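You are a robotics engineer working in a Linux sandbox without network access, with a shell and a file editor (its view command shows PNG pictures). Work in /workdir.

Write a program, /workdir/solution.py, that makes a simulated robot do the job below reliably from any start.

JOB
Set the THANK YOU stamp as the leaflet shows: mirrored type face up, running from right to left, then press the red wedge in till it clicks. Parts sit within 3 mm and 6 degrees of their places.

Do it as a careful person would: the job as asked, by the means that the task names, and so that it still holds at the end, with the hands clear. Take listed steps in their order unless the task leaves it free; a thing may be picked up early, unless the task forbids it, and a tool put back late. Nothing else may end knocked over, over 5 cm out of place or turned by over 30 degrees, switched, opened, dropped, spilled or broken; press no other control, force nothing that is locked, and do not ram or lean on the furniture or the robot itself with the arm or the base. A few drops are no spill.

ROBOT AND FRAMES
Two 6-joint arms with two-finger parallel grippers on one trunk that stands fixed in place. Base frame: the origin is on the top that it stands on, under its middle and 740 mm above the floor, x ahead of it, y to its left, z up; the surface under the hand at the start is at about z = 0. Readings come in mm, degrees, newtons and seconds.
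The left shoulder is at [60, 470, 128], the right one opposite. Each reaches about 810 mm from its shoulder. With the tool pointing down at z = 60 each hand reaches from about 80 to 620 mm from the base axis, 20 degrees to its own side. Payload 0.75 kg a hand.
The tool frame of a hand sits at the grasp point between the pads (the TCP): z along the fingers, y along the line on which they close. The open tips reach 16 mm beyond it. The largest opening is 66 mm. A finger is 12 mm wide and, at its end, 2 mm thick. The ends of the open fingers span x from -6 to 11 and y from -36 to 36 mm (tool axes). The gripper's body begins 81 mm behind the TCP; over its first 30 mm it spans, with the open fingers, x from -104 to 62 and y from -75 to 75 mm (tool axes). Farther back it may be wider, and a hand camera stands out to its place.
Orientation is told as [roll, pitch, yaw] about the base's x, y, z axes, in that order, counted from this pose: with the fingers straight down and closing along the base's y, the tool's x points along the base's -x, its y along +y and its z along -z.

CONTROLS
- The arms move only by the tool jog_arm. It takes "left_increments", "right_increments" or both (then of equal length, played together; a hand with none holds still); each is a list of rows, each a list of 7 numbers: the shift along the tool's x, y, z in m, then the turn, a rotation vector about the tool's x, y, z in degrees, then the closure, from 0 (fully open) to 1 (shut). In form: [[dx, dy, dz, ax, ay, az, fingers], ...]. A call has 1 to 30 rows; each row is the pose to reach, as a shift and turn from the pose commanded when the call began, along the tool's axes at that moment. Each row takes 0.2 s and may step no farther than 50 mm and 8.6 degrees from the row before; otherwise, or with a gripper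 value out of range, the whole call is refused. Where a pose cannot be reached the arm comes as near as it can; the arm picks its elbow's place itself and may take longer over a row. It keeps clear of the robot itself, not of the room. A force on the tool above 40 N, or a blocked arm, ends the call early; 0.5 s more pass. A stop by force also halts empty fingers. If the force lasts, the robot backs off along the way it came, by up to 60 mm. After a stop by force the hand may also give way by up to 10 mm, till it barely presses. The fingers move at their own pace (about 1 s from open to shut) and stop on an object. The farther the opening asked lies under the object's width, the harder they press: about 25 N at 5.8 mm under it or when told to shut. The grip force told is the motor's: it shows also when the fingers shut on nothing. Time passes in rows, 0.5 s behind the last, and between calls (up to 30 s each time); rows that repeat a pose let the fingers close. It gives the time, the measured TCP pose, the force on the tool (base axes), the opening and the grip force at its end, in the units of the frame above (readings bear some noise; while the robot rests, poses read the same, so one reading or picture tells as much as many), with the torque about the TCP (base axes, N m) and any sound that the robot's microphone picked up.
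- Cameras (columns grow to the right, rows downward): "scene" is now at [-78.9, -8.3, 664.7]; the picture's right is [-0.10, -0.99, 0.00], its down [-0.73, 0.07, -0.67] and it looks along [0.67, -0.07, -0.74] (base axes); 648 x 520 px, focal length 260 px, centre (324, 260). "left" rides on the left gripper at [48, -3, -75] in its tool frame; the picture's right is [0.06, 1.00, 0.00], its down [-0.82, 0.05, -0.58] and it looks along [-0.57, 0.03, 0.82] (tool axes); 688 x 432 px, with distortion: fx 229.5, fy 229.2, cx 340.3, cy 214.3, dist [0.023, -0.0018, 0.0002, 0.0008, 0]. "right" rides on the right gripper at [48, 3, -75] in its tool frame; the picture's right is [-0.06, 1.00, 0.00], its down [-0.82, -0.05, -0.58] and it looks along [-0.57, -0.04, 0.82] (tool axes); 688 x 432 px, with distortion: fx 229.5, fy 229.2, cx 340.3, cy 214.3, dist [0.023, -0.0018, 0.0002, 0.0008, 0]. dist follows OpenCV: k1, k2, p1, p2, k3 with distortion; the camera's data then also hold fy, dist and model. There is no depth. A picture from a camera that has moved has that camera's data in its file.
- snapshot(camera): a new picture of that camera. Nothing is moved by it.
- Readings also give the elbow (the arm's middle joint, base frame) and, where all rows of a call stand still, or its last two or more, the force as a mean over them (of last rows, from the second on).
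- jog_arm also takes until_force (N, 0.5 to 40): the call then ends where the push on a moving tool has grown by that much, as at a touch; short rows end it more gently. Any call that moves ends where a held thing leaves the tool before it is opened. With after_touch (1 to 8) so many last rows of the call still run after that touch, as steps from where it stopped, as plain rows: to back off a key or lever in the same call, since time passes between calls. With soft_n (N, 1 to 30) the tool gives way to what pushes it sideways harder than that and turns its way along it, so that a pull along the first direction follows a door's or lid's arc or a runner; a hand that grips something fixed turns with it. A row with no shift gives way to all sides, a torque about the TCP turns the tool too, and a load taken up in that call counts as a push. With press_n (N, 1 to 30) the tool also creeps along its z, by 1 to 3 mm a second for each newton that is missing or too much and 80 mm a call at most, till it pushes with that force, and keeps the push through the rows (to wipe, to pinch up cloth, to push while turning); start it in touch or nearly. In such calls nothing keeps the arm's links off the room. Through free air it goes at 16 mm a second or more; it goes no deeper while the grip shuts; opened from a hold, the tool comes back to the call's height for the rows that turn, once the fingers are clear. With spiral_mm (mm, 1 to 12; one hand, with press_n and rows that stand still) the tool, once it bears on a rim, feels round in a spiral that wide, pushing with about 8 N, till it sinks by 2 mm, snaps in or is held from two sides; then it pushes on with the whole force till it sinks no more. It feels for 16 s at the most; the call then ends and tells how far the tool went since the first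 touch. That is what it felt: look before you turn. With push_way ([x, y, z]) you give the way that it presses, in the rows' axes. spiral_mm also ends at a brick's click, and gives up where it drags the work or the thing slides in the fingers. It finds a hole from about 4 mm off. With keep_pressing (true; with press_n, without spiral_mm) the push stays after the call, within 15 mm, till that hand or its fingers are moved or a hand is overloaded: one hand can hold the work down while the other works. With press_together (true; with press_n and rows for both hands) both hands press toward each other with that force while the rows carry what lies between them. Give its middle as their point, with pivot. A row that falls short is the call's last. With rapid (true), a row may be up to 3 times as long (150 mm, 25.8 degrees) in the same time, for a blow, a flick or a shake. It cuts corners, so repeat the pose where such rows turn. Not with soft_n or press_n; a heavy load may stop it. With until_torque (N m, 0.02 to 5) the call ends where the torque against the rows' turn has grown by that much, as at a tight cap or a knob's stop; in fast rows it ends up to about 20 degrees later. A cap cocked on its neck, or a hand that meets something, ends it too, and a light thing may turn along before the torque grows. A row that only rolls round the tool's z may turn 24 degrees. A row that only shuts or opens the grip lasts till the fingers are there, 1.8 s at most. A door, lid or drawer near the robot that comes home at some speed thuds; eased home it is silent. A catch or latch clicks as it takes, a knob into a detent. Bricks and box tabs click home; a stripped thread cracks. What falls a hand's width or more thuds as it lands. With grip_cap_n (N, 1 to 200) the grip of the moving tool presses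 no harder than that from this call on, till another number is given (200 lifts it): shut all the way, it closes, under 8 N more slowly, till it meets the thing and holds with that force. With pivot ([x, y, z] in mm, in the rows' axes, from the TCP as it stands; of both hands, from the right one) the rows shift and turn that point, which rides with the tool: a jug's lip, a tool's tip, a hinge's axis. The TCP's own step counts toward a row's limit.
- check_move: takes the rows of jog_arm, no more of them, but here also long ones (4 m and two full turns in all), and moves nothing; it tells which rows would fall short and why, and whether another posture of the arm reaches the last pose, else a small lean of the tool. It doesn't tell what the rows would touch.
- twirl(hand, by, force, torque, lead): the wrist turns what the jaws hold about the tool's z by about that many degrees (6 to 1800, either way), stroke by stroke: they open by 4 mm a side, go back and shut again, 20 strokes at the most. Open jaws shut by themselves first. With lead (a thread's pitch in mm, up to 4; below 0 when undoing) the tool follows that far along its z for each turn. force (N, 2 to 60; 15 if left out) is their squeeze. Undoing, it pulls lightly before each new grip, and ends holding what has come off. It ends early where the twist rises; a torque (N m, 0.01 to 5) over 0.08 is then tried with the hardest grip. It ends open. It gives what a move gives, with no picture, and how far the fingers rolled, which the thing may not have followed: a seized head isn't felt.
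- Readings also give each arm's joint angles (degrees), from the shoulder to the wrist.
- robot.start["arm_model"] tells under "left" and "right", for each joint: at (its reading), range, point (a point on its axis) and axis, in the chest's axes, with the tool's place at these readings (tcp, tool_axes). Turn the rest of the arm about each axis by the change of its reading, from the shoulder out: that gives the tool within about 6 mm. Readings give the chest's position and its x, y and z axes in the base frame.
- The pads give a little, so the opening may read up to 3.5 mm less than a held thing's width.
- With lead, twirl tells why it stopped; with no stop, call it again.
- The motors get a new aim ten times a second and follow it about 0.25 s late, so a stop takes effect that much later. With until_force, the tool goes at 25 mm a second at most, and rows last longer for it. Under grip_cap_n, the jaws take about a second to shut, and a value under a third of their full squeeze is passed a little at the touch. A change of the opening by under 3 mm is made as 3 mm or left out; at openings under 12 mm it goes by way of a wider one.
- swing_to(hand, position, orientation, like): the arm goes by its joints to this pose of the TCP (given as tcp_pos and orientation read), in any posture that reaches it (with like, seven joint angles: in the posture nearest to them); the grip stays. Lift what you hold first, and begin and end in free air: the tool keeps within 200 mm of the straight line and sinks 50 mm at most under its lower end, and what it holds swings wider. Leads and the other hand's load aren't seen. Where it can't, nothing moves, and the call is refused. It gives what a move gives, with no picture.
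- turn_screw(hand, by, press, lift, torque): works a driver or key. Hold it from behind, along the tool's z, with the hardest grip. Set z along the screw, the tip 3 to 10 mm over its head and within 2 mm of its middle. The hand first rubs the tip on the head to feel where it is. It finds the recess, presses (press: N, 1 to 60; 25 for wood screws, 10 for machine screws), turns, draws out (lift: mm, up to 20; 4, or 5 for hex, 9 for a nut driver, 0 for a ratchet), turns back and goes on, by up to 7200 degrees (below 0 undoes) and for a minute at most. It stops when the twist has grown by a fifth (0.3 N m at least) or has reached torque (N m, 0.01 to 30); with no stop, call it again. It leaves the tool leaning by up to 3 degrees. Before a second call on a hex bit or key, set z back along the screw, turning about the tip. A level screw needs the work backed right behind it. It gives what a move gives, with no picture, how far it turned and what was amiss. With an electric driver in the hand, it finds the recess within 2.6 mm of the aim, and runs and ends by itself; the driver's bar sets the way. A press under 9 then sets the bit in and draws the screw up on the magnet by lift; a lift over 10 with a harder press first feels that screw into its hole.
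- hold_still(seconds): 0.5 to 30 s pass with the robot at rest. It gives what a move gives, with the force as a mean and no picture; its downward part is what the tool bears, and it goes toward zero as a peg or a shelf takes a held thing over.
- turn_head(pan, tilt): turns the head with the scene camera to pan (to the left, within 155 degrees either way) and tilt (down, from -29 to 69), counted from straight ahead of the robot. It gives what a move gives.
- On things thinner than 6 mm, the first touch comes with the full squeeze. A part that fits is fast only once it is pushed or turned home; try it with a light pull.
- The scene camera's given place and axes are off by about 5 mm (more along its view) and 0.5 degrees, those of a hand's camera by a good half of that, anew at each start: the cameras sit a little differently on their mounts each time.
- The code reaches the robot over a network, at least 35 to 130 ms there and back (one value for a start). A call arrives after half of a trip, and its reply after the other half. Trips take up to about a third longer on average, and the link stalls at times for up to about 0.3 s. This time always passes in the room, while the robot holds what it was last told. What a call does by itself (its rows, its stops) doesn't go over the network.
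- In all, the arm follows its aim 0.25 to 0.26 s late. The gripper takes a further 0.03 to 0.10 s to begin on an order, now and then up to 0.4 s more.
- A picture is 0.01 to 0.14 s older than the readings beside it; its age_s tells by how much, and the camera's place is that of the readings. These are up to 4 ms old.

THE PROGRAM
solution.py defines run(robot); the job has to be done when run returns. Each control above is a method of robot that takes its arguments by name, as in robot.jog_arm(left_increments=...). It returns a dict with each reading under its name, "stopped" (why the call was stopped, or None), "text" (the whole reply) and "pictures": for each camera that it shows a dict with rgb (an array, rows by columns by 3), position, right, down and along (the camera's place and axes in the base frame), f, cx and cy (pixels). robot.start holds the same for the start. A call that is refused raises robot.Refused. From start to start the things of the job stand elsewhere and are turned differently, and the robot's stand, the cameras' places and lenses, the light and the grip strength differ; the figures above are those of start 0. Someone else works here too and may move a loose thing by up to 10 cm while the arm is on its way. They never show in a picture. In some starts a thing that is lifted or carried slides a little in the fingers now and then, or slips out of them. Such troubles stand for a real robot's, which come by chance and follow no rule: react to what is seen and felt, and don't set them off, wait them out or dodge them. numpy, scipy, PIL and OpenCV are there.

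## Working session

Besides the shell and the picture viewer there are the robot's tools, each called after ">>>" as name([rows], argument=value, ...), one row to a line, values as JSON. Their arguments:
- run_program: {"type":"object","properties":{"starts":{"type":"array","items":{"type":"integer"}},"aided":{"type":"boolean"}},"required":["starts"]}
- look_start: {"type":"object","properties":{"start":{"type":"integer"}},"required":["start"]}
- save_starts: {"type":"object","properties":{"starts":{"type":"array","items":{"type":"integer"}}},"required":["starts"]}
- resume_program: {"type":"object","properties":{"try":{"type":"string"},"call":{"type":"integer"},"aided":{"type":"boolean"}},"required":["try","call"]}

Start 0 reads:
time: 0.0
left_tcp_pos: [287.2, 22.9, 220.5]
left_orientation: [1.0, 0.5, -0.2]
left_wrist_force: [-0.1, -0.2, 0.0]
left_wrist_torque: [-0.05, -0.04, 0.0]
left_gripper_width: 66.1
left_finger_force: 0.0
left_joint angles: [63.0, 33.4, 0.0, 42.1, 0.0, 105.5, 62.7]
left_elbow: [157.1, 277.8, 345.9]
right_tcp_pos: [334.6, -250.0, 281.1]
right_orientation: [-0.5, 0.7, 0.3]
right_wrist_force: [1.0, -0.2, 0.1]
right_wrist_torque: [-0.02, -0.06, 0.01]
right_gripper_width: 66.1
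right_finger_force: 0.2
right_joint angles: [38.7, 0.0, 0.0, 79.9, 0.0, 101.0, 38.4]
right_elbow: [107.0, -432.9, 428.0]
chest position: [-0.1, -0.0, 128.0]
chest axes: [[1.0, 0.0004, 0.0], [-0.0004, 1.0, 0.0], [0.0, 0.0, 1.0]]
head pan, tilt: [-5.8, 47.6]
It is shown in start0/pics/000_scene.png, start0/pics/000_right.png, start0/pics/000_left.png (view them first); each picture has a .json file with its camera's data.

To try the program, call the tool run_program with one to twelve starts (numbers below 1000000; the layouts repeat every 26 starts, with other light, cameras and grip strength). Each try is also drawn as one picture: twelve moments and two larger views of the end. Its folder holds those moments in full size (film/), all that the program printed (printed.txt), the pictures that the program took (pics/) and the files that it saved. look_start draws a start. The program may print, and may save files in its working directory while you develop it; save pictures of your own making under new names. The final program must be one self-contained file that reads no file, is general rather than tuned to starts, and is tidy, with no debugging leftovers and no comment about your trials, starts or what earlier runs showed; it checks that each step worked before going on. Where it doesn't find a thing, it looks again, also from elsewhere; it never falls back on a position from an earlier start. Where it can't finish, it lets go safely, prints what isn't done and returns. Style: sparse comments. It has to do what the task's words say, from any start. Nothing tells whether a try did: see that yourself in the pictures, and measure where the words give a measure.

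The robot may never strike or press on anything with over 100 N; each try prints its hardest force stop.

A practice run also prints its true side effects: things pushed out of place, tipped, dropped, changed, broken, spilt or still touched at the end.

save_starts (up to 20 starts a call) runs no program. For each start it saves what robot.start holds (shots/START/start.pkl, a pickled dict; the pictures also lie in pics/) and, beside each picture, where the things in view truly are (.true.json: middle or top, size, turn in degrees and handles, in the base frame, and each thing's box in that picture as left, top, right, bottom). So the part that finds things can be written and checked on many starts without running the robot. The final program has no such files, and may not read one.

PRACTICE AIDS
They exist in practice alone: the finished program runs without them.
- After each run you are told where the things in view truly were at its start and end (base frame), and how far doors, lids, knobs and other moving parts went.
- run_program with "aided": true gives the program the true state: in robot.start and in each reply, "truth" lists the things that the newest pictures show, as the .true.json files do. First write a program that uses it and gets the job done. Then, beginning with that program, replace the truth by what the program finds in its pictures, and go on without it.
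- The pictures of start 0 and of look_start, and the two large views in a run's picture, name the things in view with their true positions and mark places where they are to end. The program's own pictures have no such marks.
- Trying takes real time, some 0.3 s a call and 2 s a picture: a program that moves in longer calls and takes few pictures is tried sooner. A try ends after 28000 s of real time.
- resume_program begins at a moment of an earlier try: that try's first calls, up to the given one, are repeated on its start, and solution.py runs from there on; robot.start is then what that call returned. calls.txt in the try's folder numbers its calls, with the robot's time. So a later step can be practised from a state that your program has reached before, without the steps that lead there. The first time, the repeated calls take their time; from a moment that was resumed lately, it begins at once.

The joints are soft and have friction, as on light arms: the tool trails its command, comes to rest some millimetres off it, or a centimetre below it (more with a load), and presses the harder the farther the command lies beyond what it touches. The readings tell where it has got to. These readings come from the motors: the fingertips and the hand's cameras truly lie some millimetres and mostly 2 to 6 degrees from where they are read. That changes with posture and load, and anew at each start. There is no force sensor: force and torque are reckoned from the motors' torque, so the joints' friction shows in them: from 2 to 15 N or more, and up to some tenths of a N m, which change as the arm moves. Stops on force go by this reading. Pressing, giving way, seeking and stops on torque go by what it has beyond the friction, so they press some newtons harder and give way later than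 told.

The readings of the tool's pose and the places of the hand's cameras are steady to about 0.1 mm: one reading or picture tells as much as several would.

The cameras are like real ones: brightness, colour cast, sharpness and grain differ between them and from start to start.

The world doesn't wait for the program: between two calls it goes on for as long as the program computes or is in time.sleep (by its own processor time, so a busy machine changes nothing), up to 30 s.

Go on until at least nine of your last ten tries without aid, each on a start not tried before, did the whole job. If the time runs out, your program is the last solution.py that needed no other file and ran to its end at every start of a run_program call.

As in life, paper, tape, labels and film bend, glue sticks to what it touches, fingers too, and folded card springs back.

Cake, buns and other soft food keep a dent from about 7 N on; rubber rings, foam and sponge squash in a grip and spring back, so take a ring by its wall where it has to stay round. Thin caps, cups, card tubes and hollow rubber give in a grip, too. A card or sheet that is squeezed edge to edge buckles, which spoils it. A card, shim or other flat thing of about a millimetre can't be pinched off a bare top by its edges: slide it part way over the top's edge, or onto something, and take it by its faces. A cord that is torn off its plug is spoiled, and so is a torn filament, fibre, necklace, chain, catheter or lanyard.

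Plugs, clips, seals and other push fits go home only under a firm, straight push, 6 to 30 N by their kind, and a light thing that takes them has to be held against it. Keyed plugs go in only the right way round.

```bash
cd /workdir; ls -laR . | head -50; for f in start0/pics/*.json; do echo $f; cat $f; echo; done; nproc; free -g; python3 -c "import cv2, numpy, scipy; print(cv2.__version__, numpy.__version__, scipy.__version__)"
```

```text
.:
total 16
drwxr-xr-x  4 agent agent 4096 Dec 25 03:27 .
drwxr-xr-x 22 root  root  4096 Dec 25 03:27 ..
drwxr-xr-x  2 agent agent 4096 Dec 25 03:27 pics
drwxr-xr-x  3 agent agent 4096 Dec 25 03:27 start0

./pics:
total 8
drwxr-xr-x 2 agent agent 4096 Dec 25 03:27 .
drwxr-xr-x 4 agent agent 4096 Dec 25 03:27 ..

./start0:
total 12
drwxr-xr-x 3 agent agent 4096 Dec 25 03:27 .
drwxr-xr-x 4 agent agent 4096 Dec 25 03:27 ..
drwxr-xr-x 2 agent agent 4096 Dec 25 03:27 pics

./start0/pics:
total 1352
drwxr-xr-x 2 agent agent   4096 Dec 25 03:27 .
drwxr-xr-x 3 agent agent   4096 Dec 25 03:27 ..
-rw-r--r-- 1 agent agent    271 Jan  1  1970 000_left.json
-rw-r--r-- 1 agent agent 434120 Jan  1  1970 000_left.png
-rw-r--r-- 1 agent agent    273 Jan  1  1970 000_right.json
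-rw-r--r-- 1 agent agent 395121 Jan  1  1970 000_right.png
-rw-r--r-- 1 agent agent    195 Jan  1  1970 000_scene.json
-rw-r--r-- 1 agent agent 531866 Jan  1  1970 000_scene.png
start0/pics/000_left.json
{"position": [239.5, 18.8, 296.6], "right": [-0.0558, 0.9983, 0.0188], "down": [0.8227, 0.0353, 0.5673], "along": [0.5657, 0.0471, -0.8233], "f": 229.5, "cx": 340.3, "cy": 214.3, "fy": 229.2, "dist": [0.023, -0.0018, 0.0002, 0.0008, 0], "model": "radial", "age_s": 0.021}
start0/pics/000_right.json
{"position": [288.5, -246.2, 356.5], "right": [0.0549, 0.9985, -0.0096], "down": [0.8248, -0.0399, 0.564], "along": [0.5627, -0.039, -0.8258], "f": 229.5, "cx": 340.3, "cy": 214.3, "fy": 229.2, "dist": [0.023, -0.0018, 0.0002, 0.0008, 0], "model": "radial", "age_s": 0.035}
start0/pics/000_scene.json
{"position": [-78.9, -8.3, 664.7], "right": [-0.1012, -0.9949, 0.0], "down": [-0.7348, 0.0747, -0.6742], "along": [0.6707, -0.0682, -0.7386], "f": 260.5, "cx": 324.0, "cy": 260.0, "age_s": 0.045}
2
               total        used        free      shared  buff/cache   available
Mem:               3           0           3           0           0           3
Swap:              0           0           0
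4.12.0 2.3.5 1.16.1
```

View /workdir/start0/pics/000_scene.png

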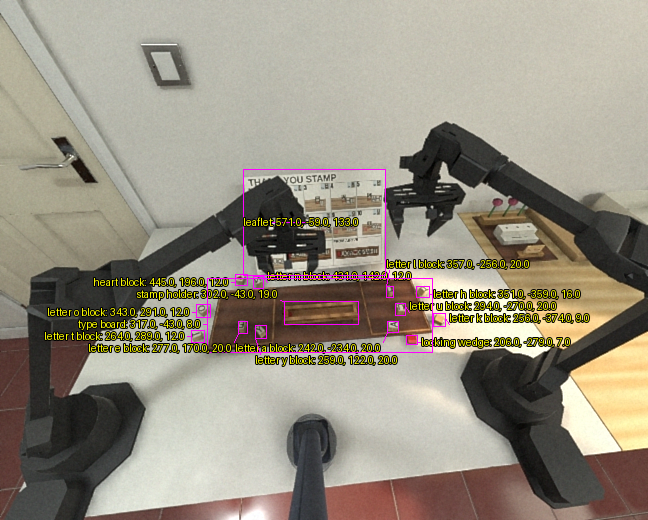

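View /workdir/start0/pics/000_right.png

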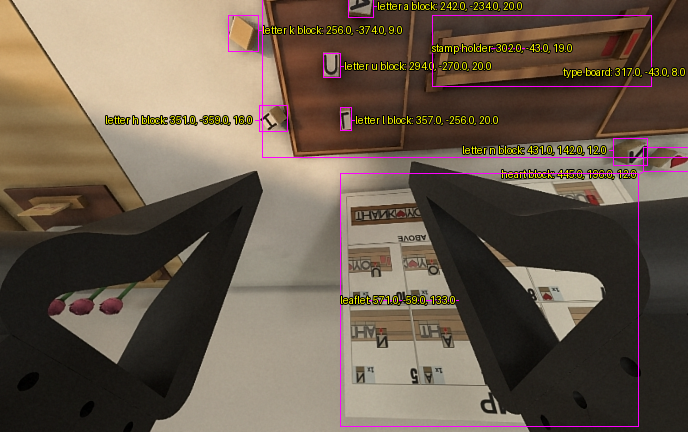

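View /workdir/start0/pics/000_left.png

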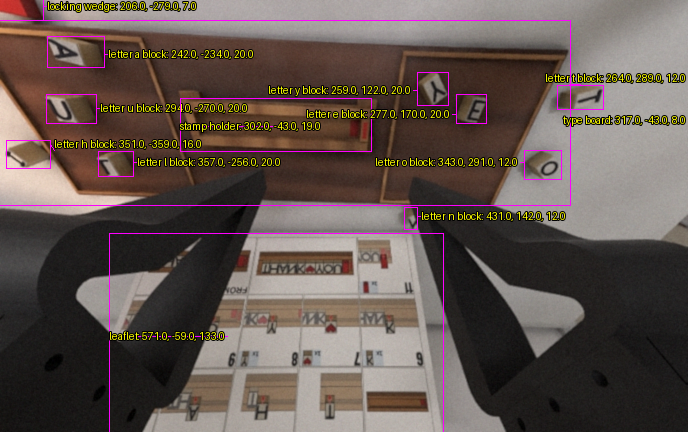

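>>> save_starts(starts=[0,1,2,3,4,5,6,7,8,9,10,11,12,13,14,15,16,17,18,19])

```text
shots/0: start.pkl, pics/000_scene.true.json, pics/000_right.true.json, pics/000_left.true.json
shots/1: start.pkl, pics/000_scene.true.json, pics/000_right.true.json, pics/000_left.true.json
shots/2: start.pkl, pics/000_scene.true.json, pics/000_right.true.json, pics/000_left.true.json
shots/3: start.pkl, pics/000_scene.true.json, pics/000_right.true.json, pics/000_left.true.json
shots/4: start.pkl, pics/000_scene.true.json, pics/000_right.true.json, pics/000_left.true.json
shots/5: start.pkl, pics/000_scene.true.json, pics/000_right.true.json, pics/000_left.true.json
shots/6: start.pkl, pics/000_scene.true.json, pics/000_right.true.json, pics/000_left.true.json
shots/7: start.pkl, pics/000_scene.true.json, pics/000_right.true.json, pics/000_left.true.json
shots/8: start.pkl, pics/000_scene.true.json, pics/000_right.true.json, pics/000_left.true.json
shots/9: start.pkl, pics/000_scene.true.json, pics/000_right.true.json, pics/000_left.true.json
shots/10: start.pkl, pics/000_scene.true.json, pics/000_right.true.json, pics/000_left.true.json
shots/11: start.pkl, pics/000_scene.true.json, pics/000_right.true.json, pics/000_left.true.json
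shots/12: start.pkl, pics/000_scene.true.json, pics/000_right.true.json, pics/000_left.true.json
shots/13: start.pkl, pics/000_scene.true.json, pics/000_right.true.json, pics/000_left.true.json
shots/14: start.pkl, pics/000_scene.true.json, pics/000_right.true.json, pics/000_left.true.json
shots/15: start.pkl, pics/000_scene.true.json, pics/000_right.true.json, pics/000_left.true.json
shots/16: start.pkl, pics/000_scene.true.json, pics/000_right.true.json, pics/000_left.true.json
shots/17: start.pkl, pics/000_scene.true.json, pics/000_right.true.json, pics/000_left.true.json
shots/18: start.pkl, pics/000_scene.true.json, pics/000_right.true.json, pics/000_left.true.json
shots/19: start.pkl, pics/000_scene.true.json, pics/000_right.true.json, pics/000_left.true.json
```

>>> save_starts(starts=[20,21,22,23,24,25])

```text
shots/20: start.pkl, pics/000_scene.true.json, pics/000_right.true.json, pics/000_left.true.json
shots/21: start.pkl, pics/000_scene.true.json, pics/000_right.true.json, pics/000_left.true.json
shots/22: start.pkl, pics/000_scene.true.json, pics/000_right.true.json, pics/000_left.true.json
shots/23: start.pkl, pics/000_scene.true.json, pics/000_right.true.json, pics/000_left.true.json
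shots/24: start.pkl, pics/000_scene.true.json, pics/000_right.true.json, pics/000_left.true.json
shots/25: start.pkl, pics/000_scene.true.json, pics/000_right.true.json, pics/000_left.true.json
```

```bash
cd /workdir; ls shots/0 shots/0/pics; cat shots/0/pics/000_scene.true.json; echo; python3 -c "
import pickle
s=pickle.load(open('shots/0/start.pkl','rb'))
for k,v in s.items():
    if k=='pictures':
        for c,p in v.items(): print(c,{a:(b if a!='rgb' else b.shape) for a,b in p.items()})
    else: print(k,':',v)
"
```

```text
shots/0:
pics
start.pkl

shots/0/pics:
000_left.json
000_left.png
000_left.true.json
000_right.json
000_right.png
000_right.true.json
000_scene.json
000_scene.png
000_scene.true.json
{"time_s": 0.0, "things": [{"name": "letter t block", "centre": [264.0, 289.0, 12.0], "size": [15.0, 24.0, 25.0], "yaw": 19.0, "tilt": 0, "foot_top_z": [0.0, 25.0], "box": [191, 330, 204, 342]}, {"name": "letter h block", "centre": [351.0, -359.0, 16.0], "size": [20.0, 24.0, 25.0], "yaw": -151.0, "tilt": 24, "foot_top_z": [0.0, 32.0], "box": [416, 286, 429, 297]}, {"name": "letter a block", "centre": [242.0, -234.0, 20.0], "size": [18.0, 24.0, 25.0], "yaw": -10.0, "tilt": 0, "foot_top_z": [8.0, 33.0], "box": [387, 321, 398, 332]}, {"name": "letter n block", "centre": [431.0, 142.0, 12.0], "size": [19.0, 24.0, 25.0], "yaw": -61.0, "tilt": 0, "foot_top_z": [0.0, 25.0], "box": [253, 276, 263, 288]}, {"name": "letter k block", "centre": [256.0, -374.0, 9.0], "size": [17.0, 24.0, 25.0], "yaw": -40.0, "tilt": 90, "foot_top_z": [0.0, 17.0], "box": [433, 313, 445, 326]}, {"name": "heart block", "centre": [445.0, 196.0, 12.0], "size": [22.0, 24.0, 25.0], "yaw": 73.0, "tilt": 0, "foot_top_z": [0.0, 25.0], "box": [235, 274, 247, 285]}, {"name": "letter y block", "centre": [259.0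, 122.0, 20.0], "size": [16.0, 24.0, 25.0], "yaw": -50.0, "tilt": 0, "foot_top_z": [8.0, 33.0], "box": [255, 325, 266, 338]}, {"name": "letter o block", "centre": [343.0, 291.0, 12.0], "size": [21.0, 24.0, 25.0], "yaw": 140.0, "tilt": 0, "foot_top_z": [0.0, 25.0], "box": [196, 304, 210, 317]}, {"name": "letter u block", "centre": [294.0, -270.0, 20.0], "size": [19.0, 24.0, 25.0], "yaw": 86.0, "tilt": 0, "foot_top_z": [8.0, 33.0], "box": [395, 303, 405, 315]}, {"name": "locking wedge", "centre": [206.0, -279.0, 7.0], "size": [14.0, 24.0, 21.0], "yaw": 173.0, "tilt": 90, "foot_top_z": [0.0, 14.0], "box": [406, 335, 417, 344]}, {"name": "stamp holder", "centre": [302.0, -43.0, 19.0], "size": [202.0, 46.0, 22.0], "yaw": -90.0, "tilt": 0, "foot_top_z": [8.0, 30.0], "box": [284, 301, 358, 324]}, {"name": "type board", "centre": [317.0, -43.0, 8.0], "size": [600.0, 190.0, 16.0], "yaw": -90.0, "tilt": 0, "foot_top_z": [0.0, 16.0], "box": [207, 278, 432, 352]}, {"name": "letter e block", "centre": [277.0, 170.0, 20.0], "size": [14.0, 24.0, 25.0], "yaw": -95.0, "tilt": 0, "foot_top_z": [8.0, 33.0], "box": [238, 321, 247, 333]}, {"name": "letter l block", "centre": [357.0, -256.0, 20.0], "size": [13.0, 24.0, 25.0], "yaw": -87.0, "tilt": 0, "foot_top_z": [8.0, 33.0], "box": [386, 286, 393, 297]}, {"name": "leaflet", "centre": [571.0, -59.0, 133.0], "size": [420.0, 193.0, 265.0], "yaw": -88.0, "tilt": 0, "foot_top_z": [0.0, 265.0], "box": [243, 169, 385, 275]}]}
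stopped : None
text : time: 0.0
left_tcp_pos: [287.2, 22.9, 220.5]
left_orientation: [1.0, 0.5, -0.2]
left_wrist_force: [-0.1, -0.2, 0.0]
left_wrist_torque: [-0.05, -0.04, 0.0]
left_gripper_width: 66.1
left_finger_force: 0.0
left_joint angles: [63.0, 33.4, 0.0, 42.1, 0.0, 105.5, 62.7]
left_elbow: [157.1, 277.8, 345.9]
right_tcp_pos: [334.6, -250.0, 281.1]
right_orientation: [-0.5, 0.7, 0.3]
right_wrist_force: [1.0, -0.2, 0.1]
right_wrist_torque: [-0.02, -0.06, 0.01]
right_gripper_width: 66.1
right_finger_force: 0.2
right_joint angles: [38.7, 0.0, 0.0, 79.9, 0.0, 101.0, 38.4]
right_elbow: [107.0, -432.9, 428.0]
chest position: [-0.1, -0.0, 128.0]
chest axes: [[1.0, 0.0004, 0.0], [-0.0004, 1.0, 0.0], [0.0, 0.0, 1.0]]
head pan, tilt: [-5.8, 47.6]
time : 0.0
left_tcp_pos : [287.2, 22.9, 220.5]
left_orientation : [1.0, 0.5, -0.2]
left_wrist_force : [-0.1, -0.2, 0.0]
left_wrist_torque : [-0.05, -0.04, 0.0]
left_gripper_width : 66.1
left_finger_force : 0.0
left_joint angles : [63.0, 33.4, 0.0, 42.1, 0.0, 105.5, 62.7]
left_elbow : [157.1, 277.8, 345.9]
right_tcp_pos : [334.6, -250.0, 281.1]
right_orientation : [-0.5, 0.7, 0.3]
right_wrist_force : [1.0, -0.2, 0.1]
right_wrist_torque : [-0.02, -0.06, 0.01]
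right_gripper_width : 66.1
right_finger_force : 0.2
right_joint angles : [38.7, 0.0, 0.0, 79.9, 0.0, 101.0, 38.4]
right_elbow : [107.0, -432.9, 428.0]
chest position : [-0.1, -0.0, 128.0]
chest axes : [[1.0, 0.0004, 0.0], [-0.0004, 1.0, 0.0], [0.0, 0.0, 1.0]]
head pan, tilt : [-5.8, 47.6]
scene {'position': array([-78.9,  -8.3, 664.7]), 'right': array([-0.1012, -0.9949,  0.    ]), 'down': array([-0.7348,  0.0747, -0.6742]), 'along': array([ 0.6707, -0.0682, -0.7386]), 'f': 260.5, 'cx': 324.0, 'cy': 260.0, 'age_s': 0.045, 'rgb': (520, 648, 3)}
right {'position': array([ 288.5, -246.2,  356.5]), 'right': array([ 0.0549,  0.9985, -0.0096]), 'down': array([ 0.8248, -0.0399,  0.564 ]), 'along': array([ 0.5627, -0.039 , -0.8258]), 'f': 229.5, 'cx': 340.3, 'cy': 214.3, 'fy': 229.2, 'dist': array([ 0.023 , -0.0018,  0.0002,  0.0008,  0.    ]), 'model': 'radial', 'age_s': 0.035, 'rgb': (432, 688, 3)}
left {'position': array([239.5,  18.8, 296.6]), 'right': array([-0.0558,  0.9983,  0.0188]), 'down': array([0.8227, 0.0353, 0.5673]), 'along': array([ 0.5657,  0.0471, -0.8233]), 'f': 229.5, 'cx': 340.3, 'cy': 214.3, 'fy': 229.2, 'dist': array([ 0.023 , -0.0018,  0.0002,  0.0008,  0.    ]), 'model': 'radial', 'age_s': 0.021, 'rgb': (432, 688, 3)}
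arm_model : {'left': {'at': [63.04, 33.43, 0.0, 42.15, 0.02, 105.53, 62.74], 'range': [[-175.0, 175.0], [-104.0, 70.0], [0.0, 0.0], [2.0, 178.0], [-175.0, 175.0], [-105.0, 126.0], [-175.0, 175.0]], 'point': [[60.0, 470.0, -48.0], [60.0, 470.0, 0.0], [60.0, 470.0, 0.0], [157.5, 278.4, 217.6], [245.3, 105.7, 267.4], [289.2, 19.4, 292.3], [288.2, 21.2, 187.6]], 'axis': [[0.0, 0.0, -1.0], [0.8913, 0.4533, 0.0], [0.0, 0.0, 0.0], [0.8913, 0.4533, 0.0], [-0.439, 0.8633, -0.249], [0.8914, 0.4533, -0.0003], [0.0091, -0.0172, 0.9998]], 'slides': [False, False, False, False, False, False, False], 'tcp': [287.4, 22.8, 92.6], 'tool_axes': [[-1.0, 0.0045, 0.0084], [0.0046, 0.9998, 0.0171], [-0.0083, 0.0171, -0.9998]]}, 'right': {'at': [38.7, 0.0, 0.0, 79.89, 0.03, 101.03, 38.39], 'range': [[-175.0, 175.0], [-104.0, 70.0], [0.0, 0.0], [2.0, 178.0], [-175.0, 175.0], [-105.0, 126.0], [-175.0, 175.0]], 'point': [[60.0, -470.0, -48.0], [60.0, -470.0, 0.0], [60.0, -470.0, 0.0], [106.5, -432.8, 300.0], [260.1, -309.7, 335.1], [337.0, -248.1, 352.7], [335.6, -249.1, 248.0]], 'axis': [[0.0, 0.0, 1.0], [-0.6252, 0.7805, 0.0], [0.0, 0.0, 0.0], [-0.6252, 0.7805, 0.0], [0.7683, 0.6155, 0.1755], [-0.6253, 0.7804, 0.0006], [-0.0129, -0.0096, -0.9999]], 'slides': [False, False, False, False, False, False, False], 'tcp': [334.5, -250.0, 153.0], 'tool_axes': [[-0.9999, -0.0046, 0.0121], [-0.0047, 0.9999, -0.0095], [-0.0121, -0.0096, -0.9999]]}}
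```

```bash
cd /workdir; python3 -c "
import json,glob
for s in range(26):
    d={}
    for c in ['scene','left','right']:
        t=json.load(open(f'shots/{s}/pics/000_{c}.true.json'))
        if s==0 and c=='scene': print(type(t))
        for o in (t if isinstance(t,list) else t.get('things',t)):
            d[o['name']]=o
    print('---',s)
    for k in sorted(d):
        o=d[k]; print('  ',{a:b for a,b in o.items() if a!='box'})
" | head -150
```

```text
<class 'dict'>
--- 0
   {'name': 'heart block', 'centre': [445.0, 196.0, 12.0], 'size': [22.0, 24.0, 25.0], 'yaw': 73.0, 'tilt': 0, 'foot_top_z': [0.0, 25.0]}
   {'name': 'leaflet', 'centre': [571.0, -59.0, 133.0], 'size': [420.0, 193.0, 265.0], 'yaw': -88.0, 'tilt': 0, 'foot_top_z': [0.0, 265.0]}
   {'name': 'letter a block', 'centre': [242.0, -234.0, 20.0], 'size': [18.0, 24.0, 25.0], 'yaw': -10.0, 'tilt': 0, 'foot_top_z': [8.0, 33.0]}
   {'name': 'letter e block', 'centre': [277.0, 170.0, 20.0], 'size': [14.0, 24.0, 25.0], 'yaw': -95.0, 'tilt': 0, 'foot_top_z': [8.0, 33.0]}
   {'name': 'letter h block', 'centre': [351.0, -359.0, 16.0], 'size': [20.0, 24.0, 25.0], 'yaw': -151.0, 'tilt': 24, 'foot_top_z': [0.0, 32.0]}
   {'name': 'letter k block', 'centre': [256.0, -374.0, 9.0], 'size': [17.0, 24.0, 25.0], 'yaw': -40.0, 'tilt': 90, 'foot_top_z': [0.0, 17.0]}
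   {'name': 'letter l block', 'centre': [357.0, -256.0, 20.0], 'size': [13.0, 24.0, 25.0], 'yaw': -87.0, 'tilt': 0, 'foot_top_z': [8.0, 33.0]}
   {'name': 'letter n block', 'centre': [431.0, 142.0, 12.0], 'size': [19.0, 24.0, 25.0], 'yaw': -61.0, 'tilt': 0, 'foot_top_z': [0.0, 25.0]}
   {'name': 'letter o block', 'centre': [343.0, 291.0, 12.0], 'size': [21.0, 24.0, 25.0], 'yaw': 140.0, 'tilt': 0, 'foot_top_z': [0.0, 25.0]}
   {'name': 'letter t block', 'centre': [264.0, 289.0, 12.0], 'size': [15.0, 24.0, 25.0], 'yaw': 19.0, 'tilt': 0, 'foot_top_z': [0.0, 25.0]}
   {'name': 'letter u block', 'centre': [294.0, -270.0, 20.0], 'size': [19.0, 24.0, 25.0], 'yaw': 86.0, 'tilt': 0, 'foot_top_z': [8.0, 33.0]}
   {'name': 'letter y block', 'centre': [259.0, 122.0, 20.0], 'size': [16.0, 24.0, 25.0], 'yaw': -50.0, 'tilt': 0, 'foot_top_z': [8.0, 33.0]}
   {'name': 'locking wedge', 'centre': [206.0, -279.0, 7.0], 'size': [14.0, 24.0, 21.0], 'yaw': 173.0, 'tilt': 90, 'foot_top_z': [0.0, 14.0]}
   {'name': 'stamp holder', 'centre': [302.0, -43.0, 19.0], 'size': [202.0, 46.0, 22.0], 'yaw': -90.0, 'tilt': 0, 'foot_top_z': [8.0, 30.0]}
   {'name': 'type board', 'centre': [317.0, -43.0, 8.0], 'size': [600.0, 190.0, 16.0], 'yaw': -90.0, 'tilt': 0, 'foot_top_z': [0.0, 16.0]}
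--- 1
   {'name': 'heart block', 'centre': [282.0, 242.0, 12.0], 'size': [22.0, 24.0, 25.0], 'yaw': -65.0, 'tilt': 0, 'foot_top_z': [0.0, 25.0]}
   {'name': 'leaflet', 'centre': [426.0, -9.0, 133.0], 'size': [420.0, 193.0, 265.0], 'yaw': -92.0, 'tilt': 0, 'foot_top_z': [0.0, 265.0]}
   {'name': 'letter a block', 'centre': [217.0, -196.0, 20.0], 'size': [18.0, 24.0, 25.0], 'yaw': -180.0, 'tilt': 0, 'foot_top_z': [8.0, 33.0]}
   {'name': 'letter e block', 'centre': [127.0, 170.0, 20.0], 'size': [14.0, 24.0, 25.0], 'yaw': -95.0, 'tilt': 0, 'foot_top_z': [8.0, 33.0]}
   {'name': 'letter h block', 'centre': [190.0, -310.0, 20.0], 'size': [20.0, 24.0, 25.0], 'yaw': 19.0, 'tilt': 0, 'foot_top_z': [8.0, 33.0]}
   {'name': 'letter k block', 'centre': [241.0, -370.0, 12.0], 'size': [17.0, 24.0, 25.0], 'yaw': -107.0, 'tilt': 0, 'foot_top_z': [0.0, 25.0]}
   {'name': 'letter l block', 'centre': [207.0, -256.0, 20.0], 'size': [13.0, 24.0, 25.0], 'yaw': -87.0, 'tilt': 0, 'foot_top_z': [8.0, 33.0]}
   {'name': 'letter n block', 'centre': [207.0, 163.0, 20.0], 'size': [19.0, 24.0, 25.0], 'yaw': 32.0, 'tilt': 0, 'foot_top_z': [8.0, 33.0]}
   {'name': 'letter o block', 'centre': [155.0, 299.0, 12.0], 'size': [21.0, 24.0, 25.0], 'yaw': -82.0, 'tilt': 0, 'foot_top_z': [0.0, 25.0]}
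   {'name': 'letter t block', 'centre': [241.0, 272.0, 16.0], 'size': [15.0, 24.0, 25.0], 'yaw': 165.0, 'tilt': 23, 'foot_top_z': [0.0, 32.0]}
   {'name': 'letter u block', 'centre': [142.0, -254.0, 20.0], 'size': [19.0, 24.0, 25.0], 'yaw': 125.0, 'tilt': 0, 'foot_top_z': [8.0, 33.0]}
   {'name': 'letter y block', 'centre': [291.0, 122.0, 12.0], 'size': [16.0, 24.0, 25.0], 'yaw': 162.0, 'tilt': 0, 'foot_top_z': [0.0, 25.0]}
   {'name': 'locking wedge', 'centre': [102.0, -262.0, 15.0], 'size': [14.0, 24.0, 21.0], 'yaw': 144.0, 'tilt': 90, 'foot_top_z': [8.0, 22.0]}
   {'name': 'stamp holder', 'centre': [152.0, -43.0, 19.0], 'size': [202.0, 46.0, 22.0], 'yaw': -90.0, 'tilt': 0, 'foot_top_z': [8.0, 30.0]}
   {'name': 'type board', 'centre': [167.0, -43.0, 8.0], 'size': [600.0, 190.0, 16.0], 'yaw': -90.0, 'tilt': 0, 'foot_top_z': [0.0, 16.0]}
--- 2
   {'name': 'heart block', 'centre': [364.0, 392.0, 12.0], 'size': [22.0, 24.0, 25.0], 'yaw': -99.0, 'tilt': 0, 'foot_top_z': [0.0, 25.0]}
   {'name': 'leaflet', 'centre': [530.0, 95.0, 133.0], 'size': [420.0, 193.0, 265.0], 'yaw': -95.0, 'tilt': 0, 'foot_top_z': [0.0, 265.0]}
   {'name': 'letter a block', 'centre': [163.0, -265.0, 12.0], 'size': [18.0, 24.0, 25.0], 'yaw': -38.0, 'tilt': 0, 'foot_top_z': [0.0, 25.0]}
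   {'name': 'letter e block', 'centre': [227.0, 270.0, 20.0], 'size': [14.0, 24.0, 25.0], 'yaw': -95.0, 'tilt': 0, 'foot_top_z': [8.0, 33.0]}
   {'name': 'letter h block', 'centre': [257.0, -273.0, 12.0], 'size': [20.0, 24.0, 25.0], 'yaw': 180.0, 'tilt': 0, 'foot_top_z': [0.0, 25.0]}
   {'name': 'letter k block', 'centre': [294.0, -209.0, 20.0], 'size': [17.0, 24.0, 25.0], 'yaw': -36.0, 'tilt': 0, 'foot_top_z': [8.0, 33.0]}
   {'name': 'letter l block', 'centre': [307.0, -156.0, 20.0], 'size': [13.0, 24.0, 25.0], 'yaw': -87.0, 'tilt': 0, 'foot_top_z': [8.0, 33.0]}
   {'name': 'letter n block', 'centre': [386.0, 240.0, 12.0], 'size': [19.0, 24.0, 25.0], 'yaw': -42.0, 'tilt': 0, 'foot_top_z': [0.0, 25.0]}
   {'name': 'letter o block', 'centre': [156.0, 288.0, 16.0], 'size': [21.0, 24.0, 25.0], 'yaw': 82.0, 'tilt': 21, 'foot_top_z': [0.0, 31.0]}
   {'name': 'letter t block', 'centre': [289.0, 215.0, 20.0], 'size': [15.0, 24.0, 25.0], 'yaw': -11.0, 'tilt': 0, 'foot_top_z': [8.0, 33.0]}
   {'name': 'letter u block', 'centre': [300.0, -268.0, 12.0], 'size': [19.0, 24.0, 25.0], 'yaw': -167.0, 'tilt': 0, 'foot_top_z': [0.0, 25.0]}
   {'name': 'letter y block', 'centre': [212.0, 382.0, 12.0], 'size': [16.0, 24.0, 25.0], 'yaw': -7.0, 'tilt': 0, 'foot_top_z': [0.0, 25.0]}
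   {'name': 'locking wedge', 'centre': [161.0, -142.0, 7.0], 'size': [14.0, 24.0, 21.0], 'yaw': -175.0, 'tilt': 90, 'foot_top_z': [0.0, 14.0]}
   {'name': 'stamp holder', 'centre': [252.0, 57.0, 19.0], 'size': [202.0, 46.0, 22.0], 'yaw': -90.0, 'tilt': 0, 'foot_top_z': [8.0, 30.0]}
   {'name': 'type board', 'centre': [267.0, 57.0, 8.0], 'size': [600.0, 190.0, 16.0], 'yaw': -90.0, 'tilt': 0, 'foot_top_z': [0.0, 16.0]}
--- 3
   {'name': 'heart block', 'centre': [57.0, 204.0, 16.0], 'size': [22.0, 24.0, 25.0], 'yaw': 172.0, 'tilt': 24, 'foot_top_z': [0.0, 31.0]}
   {'name': 'leaflet', 'centre': [430.0, 127.0, 133.0], 'size': [420.0, 193.0, 265.0], 'yaw': -87.0, 'tilt': 0, 'foot_top_z': [0.0, 265.0]}
   {'name': 'letter a block', 'centre': [48.0, -277.0, 9.0], 'size': [18.0, 24.0, 25.0], 'yaw': -69.0, 'tilt': 90, 'foot_top_z': [0.0, 18.0]}
   {'name': 'letter e block', 'centre': [127.0, 220.0, 20.0], 'size': [14.0, 24.0, 25.0], 'yaw': -95.0, 'tilt': 0, 'foot_top_z': [8.0, 33.0]}
   {'name': 'letter h block', 'centre': [231.0, -241.0, 20.0], 'size': [20.0, 24.0, 25.0], 'yaw': -114.0, 'tilt': 0, 'foot_top_z': [8.0, 33.0]}
   {'name': 'letter k block', 'centre': [48.0, -234.0, 9.0], 'size': [17.0, 24.0, 25.0], 'yaw': 36.0, 'tilt': 90, 'foot_top_z': [0.0, 17.0]}
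   {'name': 'letter l block', 'centre': [207.0, -206.0, 20.0], 'size': [13.0, 24.0, 25.0], 'yaw': -87.0, 'tilt': 0, 'foot_top_z': [8.0, 33.0]}
   {'name': 'letter n block', 'centre': [293.0, 312.0, 12.0], 'size': [19.0, 24.0, 25.0], 'yaw': 150.0, 'tilt': 0, 'foot_top_z': [0.0, 25.0]}
   {'name': 'letter o block', 'centre': [278.0, 216.0, 12.0], 'size': [21.0, 24.0, 25.0], 'yaw': 152.0, 'tilt': 0, 'foot_top_z': [0.0, 25.0]}
   {'name': 'letter t block', 'centre': [155.0, 356.0, 12.0], 'size': [15.0, 24.0, 25.0], 'yaw': -118.0, 'tilt': 0, 'foot_top_z': [0.0, 25.0]}
   {'name': 'letter u block', 'centre': [189.0, -248.0, 20.0], 'size': [19.0, 24.0, 25.0], 'yaw': 54.0, 'tilt': 0, 'foot_top_z': [8.0, 33.0]}
   {'name': 'letter y block', 'centre': [218.0, 280.0, 20.0], 'size': [16.0, 24.0, 25.0], 'yaw': -139.0, 'tilt': 0, 'foot_top_z': [8.0, 33.0]}
   {'name': 'locking wedge', 'centre': [166.0, -183.0, 15.0], 'size': [14.0, 24.0, 21.0], 'yaw': 12.0, 'tilt': 90, 'foot_top_z': [8.0, 22.0]}
   {'name': 'stamp holder', 'centre': [152.0, 7.0, 19.0], 'size': [202.0, 46.0, 22.0], 'yaw': -90.0, 'tilt': 0, 'foot_top_z': [8.0, 30.0]}
   {'name': 'type board', 'centre': [167.0, 7.0, 8.0], 'size': [600.0, 190.0, 16.0], 'yaw': -90.0, 'tilt': 0, 'foot_top_z': [0.0, 16.0]}
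--- 4
   {'name': 'heart block', 'centre': [335.0, 214.0, 12.0], 'size': [22.0, 24.0, 25.0], 'yaw': -61.0, 'tilt': 0, 'foot_top_z': [0.0, 25.0]}
   {'name': 'leaflet', 'centre': [470.0, 2.0, 133.0], 'size': [420.0, 193.0, 265.0], 'yaw': -90.0, 'tilt': 0, 'foot_top_z': [0.0, 265.0]}
   {'name': 'letter a block', 'centre': [150.0, -112.0, 20.0], 'size': [18.0, 24.0, 25.0], 'yaw': -17.0, 'tilt': 0, 'foot_top_z': [8.0, 33.0]}
   {'name': 'letter e block', 'centre': [177.0, 270.0, 20.0], 'size': [14.0, 24.0, 25.0], 'yaw': -95.0, 'tilt': 0, 'foot_top_z': [8.0, 33.0]}
   {'name': 'letter h block', 'centre': [190.0, -105.0, 20.0], 'size': [20.0, 24.0, 25.0], 'yaw': 111.0, 'tilt': 0, 'foot_top_z': [8.0, 33.0]}
   {'name': 'letter k block', 'centre': [215.0, -195.0, 20.0], 'size': [17.0, 24.0, 25.0], 'yaw': -27.0, 'tilt': 0, 'foot_top_z': [8.0, 33.0]}
   {'name': 'letter l block', 'centre': [257.0, -156.0, 20.0], 'size': [13.0, 24.0, 25.0], 'yaw': -87.0, 'tilt': 0, 'foot_top_z': [8.0, 33.0]}
   {'name': 'letter n block', 'centre': [174.0, 389.0, 12.0], 'size': [19.0, 24.0, 25.0], 'yaw': 126.0, 'tilt': 0, 'foot_top_z': [0.0, 25.0]}
   {'name': 'letter o block', 'centre': [289.0, 400.0, 12.0], 'size': [21.0, 24.0, 25.0], 'yaw': -120.0, 'tilt': 0, 'foot_top_z': [0.0, 25.0]}
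   {'name': 'letter t block', 'centre': [232.0, 229.0, 20.0], 'size': [15.0, 24.0, 25.0], 'yaw': -178.0, 'tilt': 0, 'foot_top_z': [8.0, 33.0]}
   {'name': 'letter u block', 'centre': [146.0, -209.0, 20.0], 'size': [19.0, 24.0, 25.0], 'yaw': -134.0, 'tilt': 0, 'foot_top_z': [8.0, 33.0]}
   {'name': 'letter y block', 'centre': [324.0, 312.0, 16.0], 'size': [16.0, 24.0, 25.0], 'yaw': -49.0, 'tilt': 22, 'foot_top_z': [0.0, 33.0]}
   {'name': 'locking wedge', 'centre': [199.0, -268.0, 7.0], 'size': [14.0, 24.0, 21.0], 'yaw': -110.0, 'tilt': 90, 'foot_top_z': [0.0, 14.0]}
   {'name': 'stamp holder', 'centre': [202.0, 57.0, 19.0], 'size': [202.0, 46.0, 22.0], 'yaw': -90.0, 'tilt': 0, 'foot_top_z': [8.0, 30.0]}
   {'name': 'type board', 'centre': [217.0, 57.0, 8.0], 'size': [600.0, 190.0, 16.0], 'yaw': -90.0, 'tilt': 0, 'foot_top_z': [0.0, 16.0]}
--- 5
   {'name': 'heart block', 'centre': [107.0, 186.0, 16.0], 'size': [22.0, 24.0, 25.0], 'yaw': 144.0, 'tilt': 32, 'foot_top_z': [0.0, 32.0]}
   {'name': 'leaflet', 'centre': [468.0, -143.0, 133.0], 'size': [420.0, 193.0, 265.0], 'yaw': -93.0, 'tilt': 0, 'foot_top_z': [0.0, 265.0]}
   {'name': 'letter a block', 'centre': [201.0, -214.0, 20.0], 'size': [18.0, 24.0, 25.0], 'yaw': 19.0, 'tilt': 0, 'foot_top_z': [8.0, 33.0]}
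   {'name': 'letter e block', 'centre': [177.0, 170.0, 20.0], 'size': [14.0, 24.0, 25.0], 'yaw': -95.0, 'tilt': 0, 'foot_top_z': [8.0, 33.0]}
   {'name': 'letter h block', 'centre': [220.0, -311.0, 20.0], 'size': [20.0, 24.0, 25.0], 'yaw': -22.0, 'tilt': 0, 'foot_top_z': [8.0, 33.0]}
   {'name': 'letter k block', 'centre': [180.0, -261.0, 20.0], 'size': [17.0, 24.0, 25.0], 'yaw': -46.0, 'tilt': 0, 'foot_top_z': [8.0, 33.0]}
   {'name': 'letter l block', 'centre': [257.0, -256.0, 20.0], 'size': [13.0, 24.0, 25.0], 'yaw': -87.0, 'tilt': 0, 'foot_top_z': [8.0, 33.0]}
   {'name': 'letter n block', 'centre': [328.0, 306.0, 12.0], 'size': [19.0, 24.0, 25.0], 'yaw': -6.0, 'tilt': 0, 'foot_top_z': [0.0, 25.0]}
   {'name': 'letter o block', 'centre': [345.0, 163.0, 12.0], 'size': [21.0, 24.0, 25.0], 'yaw': -42.0, 'tilt': 0, 'foot_top_z': [0.0, 25.0]}
   {'name': 'letter t block', 'centre': [255.0, 299.0, 12.0], 'size': [15.0, 24.0, 25.0], 'yaw': -110.0, 'tilt': 0, 'foot_top_z': [0.0, 25.0]}
   {'name': 'letter u block', 'centre': [249.0, -218.0, 20.0], 'size': [19.0, 24.0, 25.0], 'yaw': -152.0, 'tilt': 0, 'foot_top_z': [8.0, 33.0]}
   {'name': 'letter y block', 'centre': [246.0, 217.0, 20.0], 'size': [16.0, 24.0, 25.0], 'yaw': -38.0, 'tilt': 0, 'foot_top_z': [8.0, 33.0]}
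   {'name': 'locking wedge', 'centre': [127.0, -364.0, 7.0], 'size': [14.0, 24.0, 21.0], 'yaw': 21.0, 'tilt': 90, 'foot_top_z': [0.0, 14.0]}
   {'name': 'stamp holder', 'centre': [202.0, -43.0, 19.0], 'size': [202.0, 46.0, 22.0], 'yaw': -90.0, 'tilt': 0, 'foot_top_z': [8.0, 30.0]}
   {'name': 'type board', 'centre': [217.0, -43.0, 8.0], 'size': [600.0, 190.0, 16.0], 'yaw': -90.0, 'tilt': 0, 'foot_top_z': [0.0, 16.0]}
--- 6
   {'name': 'heart block', 'centre': [215.0, 274.0, 16.0], 'size': [22.0, 24.0, 25.0], 'yaw': -24.0, 'tilt': 23, 'foot_top_z': [0.0, 32.0]}
   {'name': 'leaflet', 'centre': [429.0, -136.0, 133.0], 'size': [420.0, 193.0, 265.0], 'yaw': -91.0, 'tilt': 0, 'foot_top_z': [0.0, 265.0]}
   {'name': 'letter a block', 'centre': [203.0, -372.0, 12.0], 'size': [18.0, 24.0, 25.0], 'yaw': 107.0, 'tilt': 0, 'foot_top_z': [0.0, 25.0]}
   {'name': 'letter e block', 'centre': [127.0, 170.0, 20.0], 'size': [14.0, 24.0, 25.0], 'yaw': -95.0, 'tilt': 0, 'foot_top_z': [8.0, 33.0]}
   {'name': 'letter h block', 'centre': [207.0, -304.0, 20.0], 'size': [20.0, 24.0, 25.0], 'yaw': -96.0, 'tilt': 0, 'foot_top_z': [8.0, 33.0]}
   {'name': 'letter k block', 'centre': [257.0, -368.0, 12.0], 'size': [17.0, 24.0, 25.0], 'yaw': 35.0, 'tilt': 0, 'foot_top_z': [0.0, 25.0]}
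   {'name': 'letter l block', 'centre': [207.0, -256.0, 20.0], 'size': [13.0, 24.0, 25.0], 'yaw': -87.0, 'tilt': 0, 'foot_top_z': [8.0, 33.0]}
   {'name': 'letter n block', 'centre': [150.0, 223.0, 20.0], 'size': [19.0, 24.0, 25.0], 'yaw': -161.0, 'tilt': 0, 'foot_top_z': [8.0, 33.0]}
   {'name': 'letter o block', 'centre': [161.0, 301.0, 12.0], 'size': [21.0, 24.0, 25.0], 'yaw': 170.0, 'tilt': 0, 'foot_top_z': [0.0, 25.0]}
   {'name': 'letter t block', 'centre': [191.0, 213.0, 20.0], 'size': [15.0, 24.0, 25.0], 'yaw': -71.0, 'tilt': 0, 'foot_top_z': [8.0, 33.0]}
   {'name': 'letter u block', 'centre': [207.0, -208.0, 20.0], 'size': [19.0, 24.0, 25.0], 'yaw': -85.0, 'tilt': 0, 'foot_top_z': [8.0, 33.0]}
   {'name': 'letter y block', 'centre': [274.0, 270.0, 12.0], 'size': [16.0, 24.0, 25.0], 'yaw': 148.0, 'tilt': 0, 'foot_top_z': [0.0, 25.0]}
   {'name': 'locking wedge', 'centre': [58.0, -275.0, 7.0], 'size': [14.0, 24.0, 21.0], 'yaw': -152.0, 'tilt': 90, 'foot_top_z': [0.0, 14.0]}
   {'name': 'stamp holder', 'centre': [152.0, -43.0, 19.0], 'size': [202.0, 46.0, 22.0], 'yaw': -90.0, 'tilt': 0, 'foot_top_z': [8.0, 30.0]}
   {'name': 'type board', 'centre': [167.0, -43.0, 8.0], 'size': [600.0, 190.0, 16.0], 'yaw': -90.0, 'tilt': 0, 'foot_top_z': [0.0, 16.0]}
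--- 7
   {'name': 'heart block', 'centre': [259.0, 217.0, 20.0], 'size': [22.0, 24.0, 25.0], 'yaw': -77.0, 'tilt': 0, 'foot_top_z': [8.0, 33.0]}
   {'name': 'leaflet', 'centre': [477.0, -21.0, 133.0], 'size': [420.0, 193.0, 265.0], 'yaw': -89.0, 'tilt': 0, 'foot_top_z': [0.0, 265.0]}
   {'name': 'letter a block', 'centre': [201.0, -266.0, 20.0], 'size': [18.0, 24.0, 25.0], 'yaw': -97.0, 'tilt': 0, 'foot_top_z': [8.0, 33.0]}
   {'name': 'letter e block', 'centre': [227.0, 170.0, 20.0], 'size': [14.0, 24.0, 25.0], 'yaw': -95.0, 'tilt': 0, 'foot_top_z': [8.0, 33.0]}
   {'name': 'letter h block', 'centre': [307.0, -304.0, 20.0], 'size': [20.0, 24.0, 25.0], 'yaw': -96.0, 'tilt': 0, 'foot_top_z': [8.0, 33.0]}
   {'name': 'letter k block', 'centre': [202.0, -357.0, 12.0], 'size': [17.0, 24.0, 25.0], 'yaw': -106.0, 'tilt': 0, 'foot_top_z': [0.0, 25.0]}
   {'name': 'letter l block', 'centre': [307.0, -256.0, 20.0], 'size': [13.0, 24.0, 25.0], 'yaw': -87.0, 'tilt': 0, 'foot_top_z': [8.0, 33.0]}
   {'name': 'letter n block', 'centre': [253.0, 270.0, 12.0], 'size': [19.0, 24.0, 25.0], 'yaw': -94.0, 'tilt': 0, 'foot_top_z': [0.0, 25.0]}
   {'name': 'letter o block', 'centre': [157.0, 185.0, 12.0], 'size': [21.0, 24.0, 25.0], 'yaw': 91.0, 'tilt': 0, 'foot_top_z': [0.0, 25.0]}
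   {'name': 'letter t block', 'centre': [322.0, 298.0, 12.0], 'size': [15.0, 24.0, 25.0], 'yaw': 22.0, 'tilt': 0, 'foot_top_z': [0.0, 25.0]}
   {'name': 'letter u block', 'centre': [292.0, -221.0, 20.0], 'size': [19.0, 24.0, 25.0], 'yaw': -161.0, 'tilt': 0, 'foot_top_z': [8.0, 33.0]}
   {'name': 'letter y block', 'centre': [390.0, 247.0, 12.0], 'size': [16.0, 24.0, 25.0], 'yaw': 115.0, 'tilt': 0, 'foot_top_z': [0.0, 25.0]}
   {'name': 'locking wedge', 'centre': [212.0, -197.0, 15.0], 'size': [14.0, 24.0, 21.0], 'yaw': 62.0, 'tilt': 90, 'foot_top_z': [8.0, 22.0]}
   {'name': 'stamp holder', 'centre': [252.0, -43.0, 19.0], 'size': [202.0, 46.0, 22.0], 'yaw': -90.0, 'tilt': 0, 'foot_top_z': [8.0, 30.0]}
   {'name': 'type board', 'centre': [267.0, -43.0, 8.0], 'size': [600.0, 190.0, 16.0], 'yaw': -90.0, 'tilt': 0, 'foot_top_z': [0.0, 16.0]}
--- 8
   {'name': 'heart block', 'centre': [159.0, 267.0, 20.0], 'size': [22.0, 24.0, 25.0], 'yaw': 168.0, 'tilt': 0, 'foot_top_z': [8.0, 33.0]}
   {'name': 'leaflet', 'centre': [427.0, 15.0, 133.0], 'size': [420.0, 193.0, 265.0], 'yaw': -80.0, 'tilt': 0, 'foot_top_z': [0.0, 265.0]}
   {'name': 'letter a block', 'centre': [213.0, -319.0, 12.0], 'size': [18.0, 24.0, 25.0], 'yaw': -104.0, 'tilt': 0, 'foot_top_z': [0.0, 25.0]}
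   {'name': 'letter e block', 'centre': [127.0, 220.0, 20.0], 'size': [14.0, 24.0, 25.0], 'yaw': -95.0, 'tilt': 0, 'foot_top_z': [8.0, 33.0]}
   {'name': 'letter h block', 'centre': [105.0, -249.0, 20.0], 'size': [20.0, 24.0, 25.0], 'yaw': -101.0, 'tilt': 0, 'foot_top_z': [8.0, 33.0]}
   {'name': 'letter k block', 'centre': [99.0, -139.0, 20.0], 'size': [17.0, 24.0, 25.0], 'yaw': -74.0, 'tilt': 0, 'foot_top_z': [8.0, 33.0]}
   {'name': 'letter l block', 'centre': [207.0, -206.0, 20.0], 'size': [13.0, 24.0, 25.0], 'yaw': -87.0, 'tilt': 0, 'foot_top_z': [8.0, 33.0]}
   {'name': 'letter n block', 'centre': [122.0, 186.0, 20.0], 'size': [19.0, 24.0, 25.0], 'yaw': 87.0, 'tilt': 0, 'foot_top_z': [8.0, 33.0]}
   {'name': 'letter o block', 'centre': [297.0, 268.0, 12.0], 'size': [21.0, 24.0, 25.0], 'yaw': 83.0, 'tilt': 0, 'foot_top_z': [0.0, 25.0]}
   {'name': 'letter t block', 'centre': [263.0, 337.0, 12.0], 'size': [15.0, 24.0, 25.0], 'yaw': -48.0, 'tilt': 0, 'foot_top_z': [0.0, 25.0]}
   {'name': 'letter u block', 'centre': [165.0, -190.0, 20.0], 'size': [19.0, 24.0, 25.0], 'yaw': 3.0, 'tilt': 0, 'foot_top_z': [8.0, 33.0]}
   {'name': 'letter y block', 'centre': [192.0, 346.0, 12.0], 'size': [16.0, 24.0, 25.0], 'yaw': -48.0, 'tilt': 0, 'foot_top_z': [0.0, 25.0]}
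   {'name': 'locking wedge', 'centre': [168.0, -265.0, 15.0], 'size': [14.0, 24.0, 21.0], 'yaw': 135.0, 'tilt': 90, 'foot_top_z': [8.0, 22.0]}
   {'name': 'stamp holder', 'centre': [152.0, 7.0, 19.0], 'size': [202.0, 46.0, 22.0], 'yaw': -90.0, 'tilt': 0, 'foot_top_z': [8.0, 30.0]}
   {'name': 'type board', 'centre': [167.0, 7.0, 8.0], 'size': [600.0, 190.0, 16.0], 'yaw': -90.0, 'tilt': 0, 'foot_top_z': [0.0, 16.0]}
--- 9
   {'name': 'heart block', 'centre': [289.0, 197.0, 12.0], 'size': [22.0, 24.0, 25.0], 'yaw': 90.0, 'tilt': 0, 'foot_top_z': [0.0, 25.0]}
   {'name': 'leaflet', 'centre': [411.0, -50.0, 133.0], 'size': [420.0, 193.0, 265.0], 'yaw': -89.0, 'tilt': 0, 'foot_top_z': [0.0, 265.0]}
   {'name': 'letter a block', 'centre': [200.0, -139.0, 20.0], 'size': [18.0, 24.0, 25.0], 'yaw': 104.0, 'tilt': 0, 'foot_top_z': [8.0, 33.0]}
   {'name': 'letter e block', 'centre': [127.0, 220.0, 20.0], 'size': [14.0, 24.0, 25.0], 'yaw': -95.0, 'tilt': 0, 'foot_top_z': [8.0, 33.0]}Traceback (most recent call last):
  File "<string>", line 12, in <module>
    o=d[k]; print('  ',{a:b for a,b in o.items() if a!='box'})
            ~~~~~^^^^^^^^^^^^^^^^^^^^^^^^^^^^^^^^^^^^^^^^^^^^^
BrokenPipeError: [Errno 32] Broken pipe
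```

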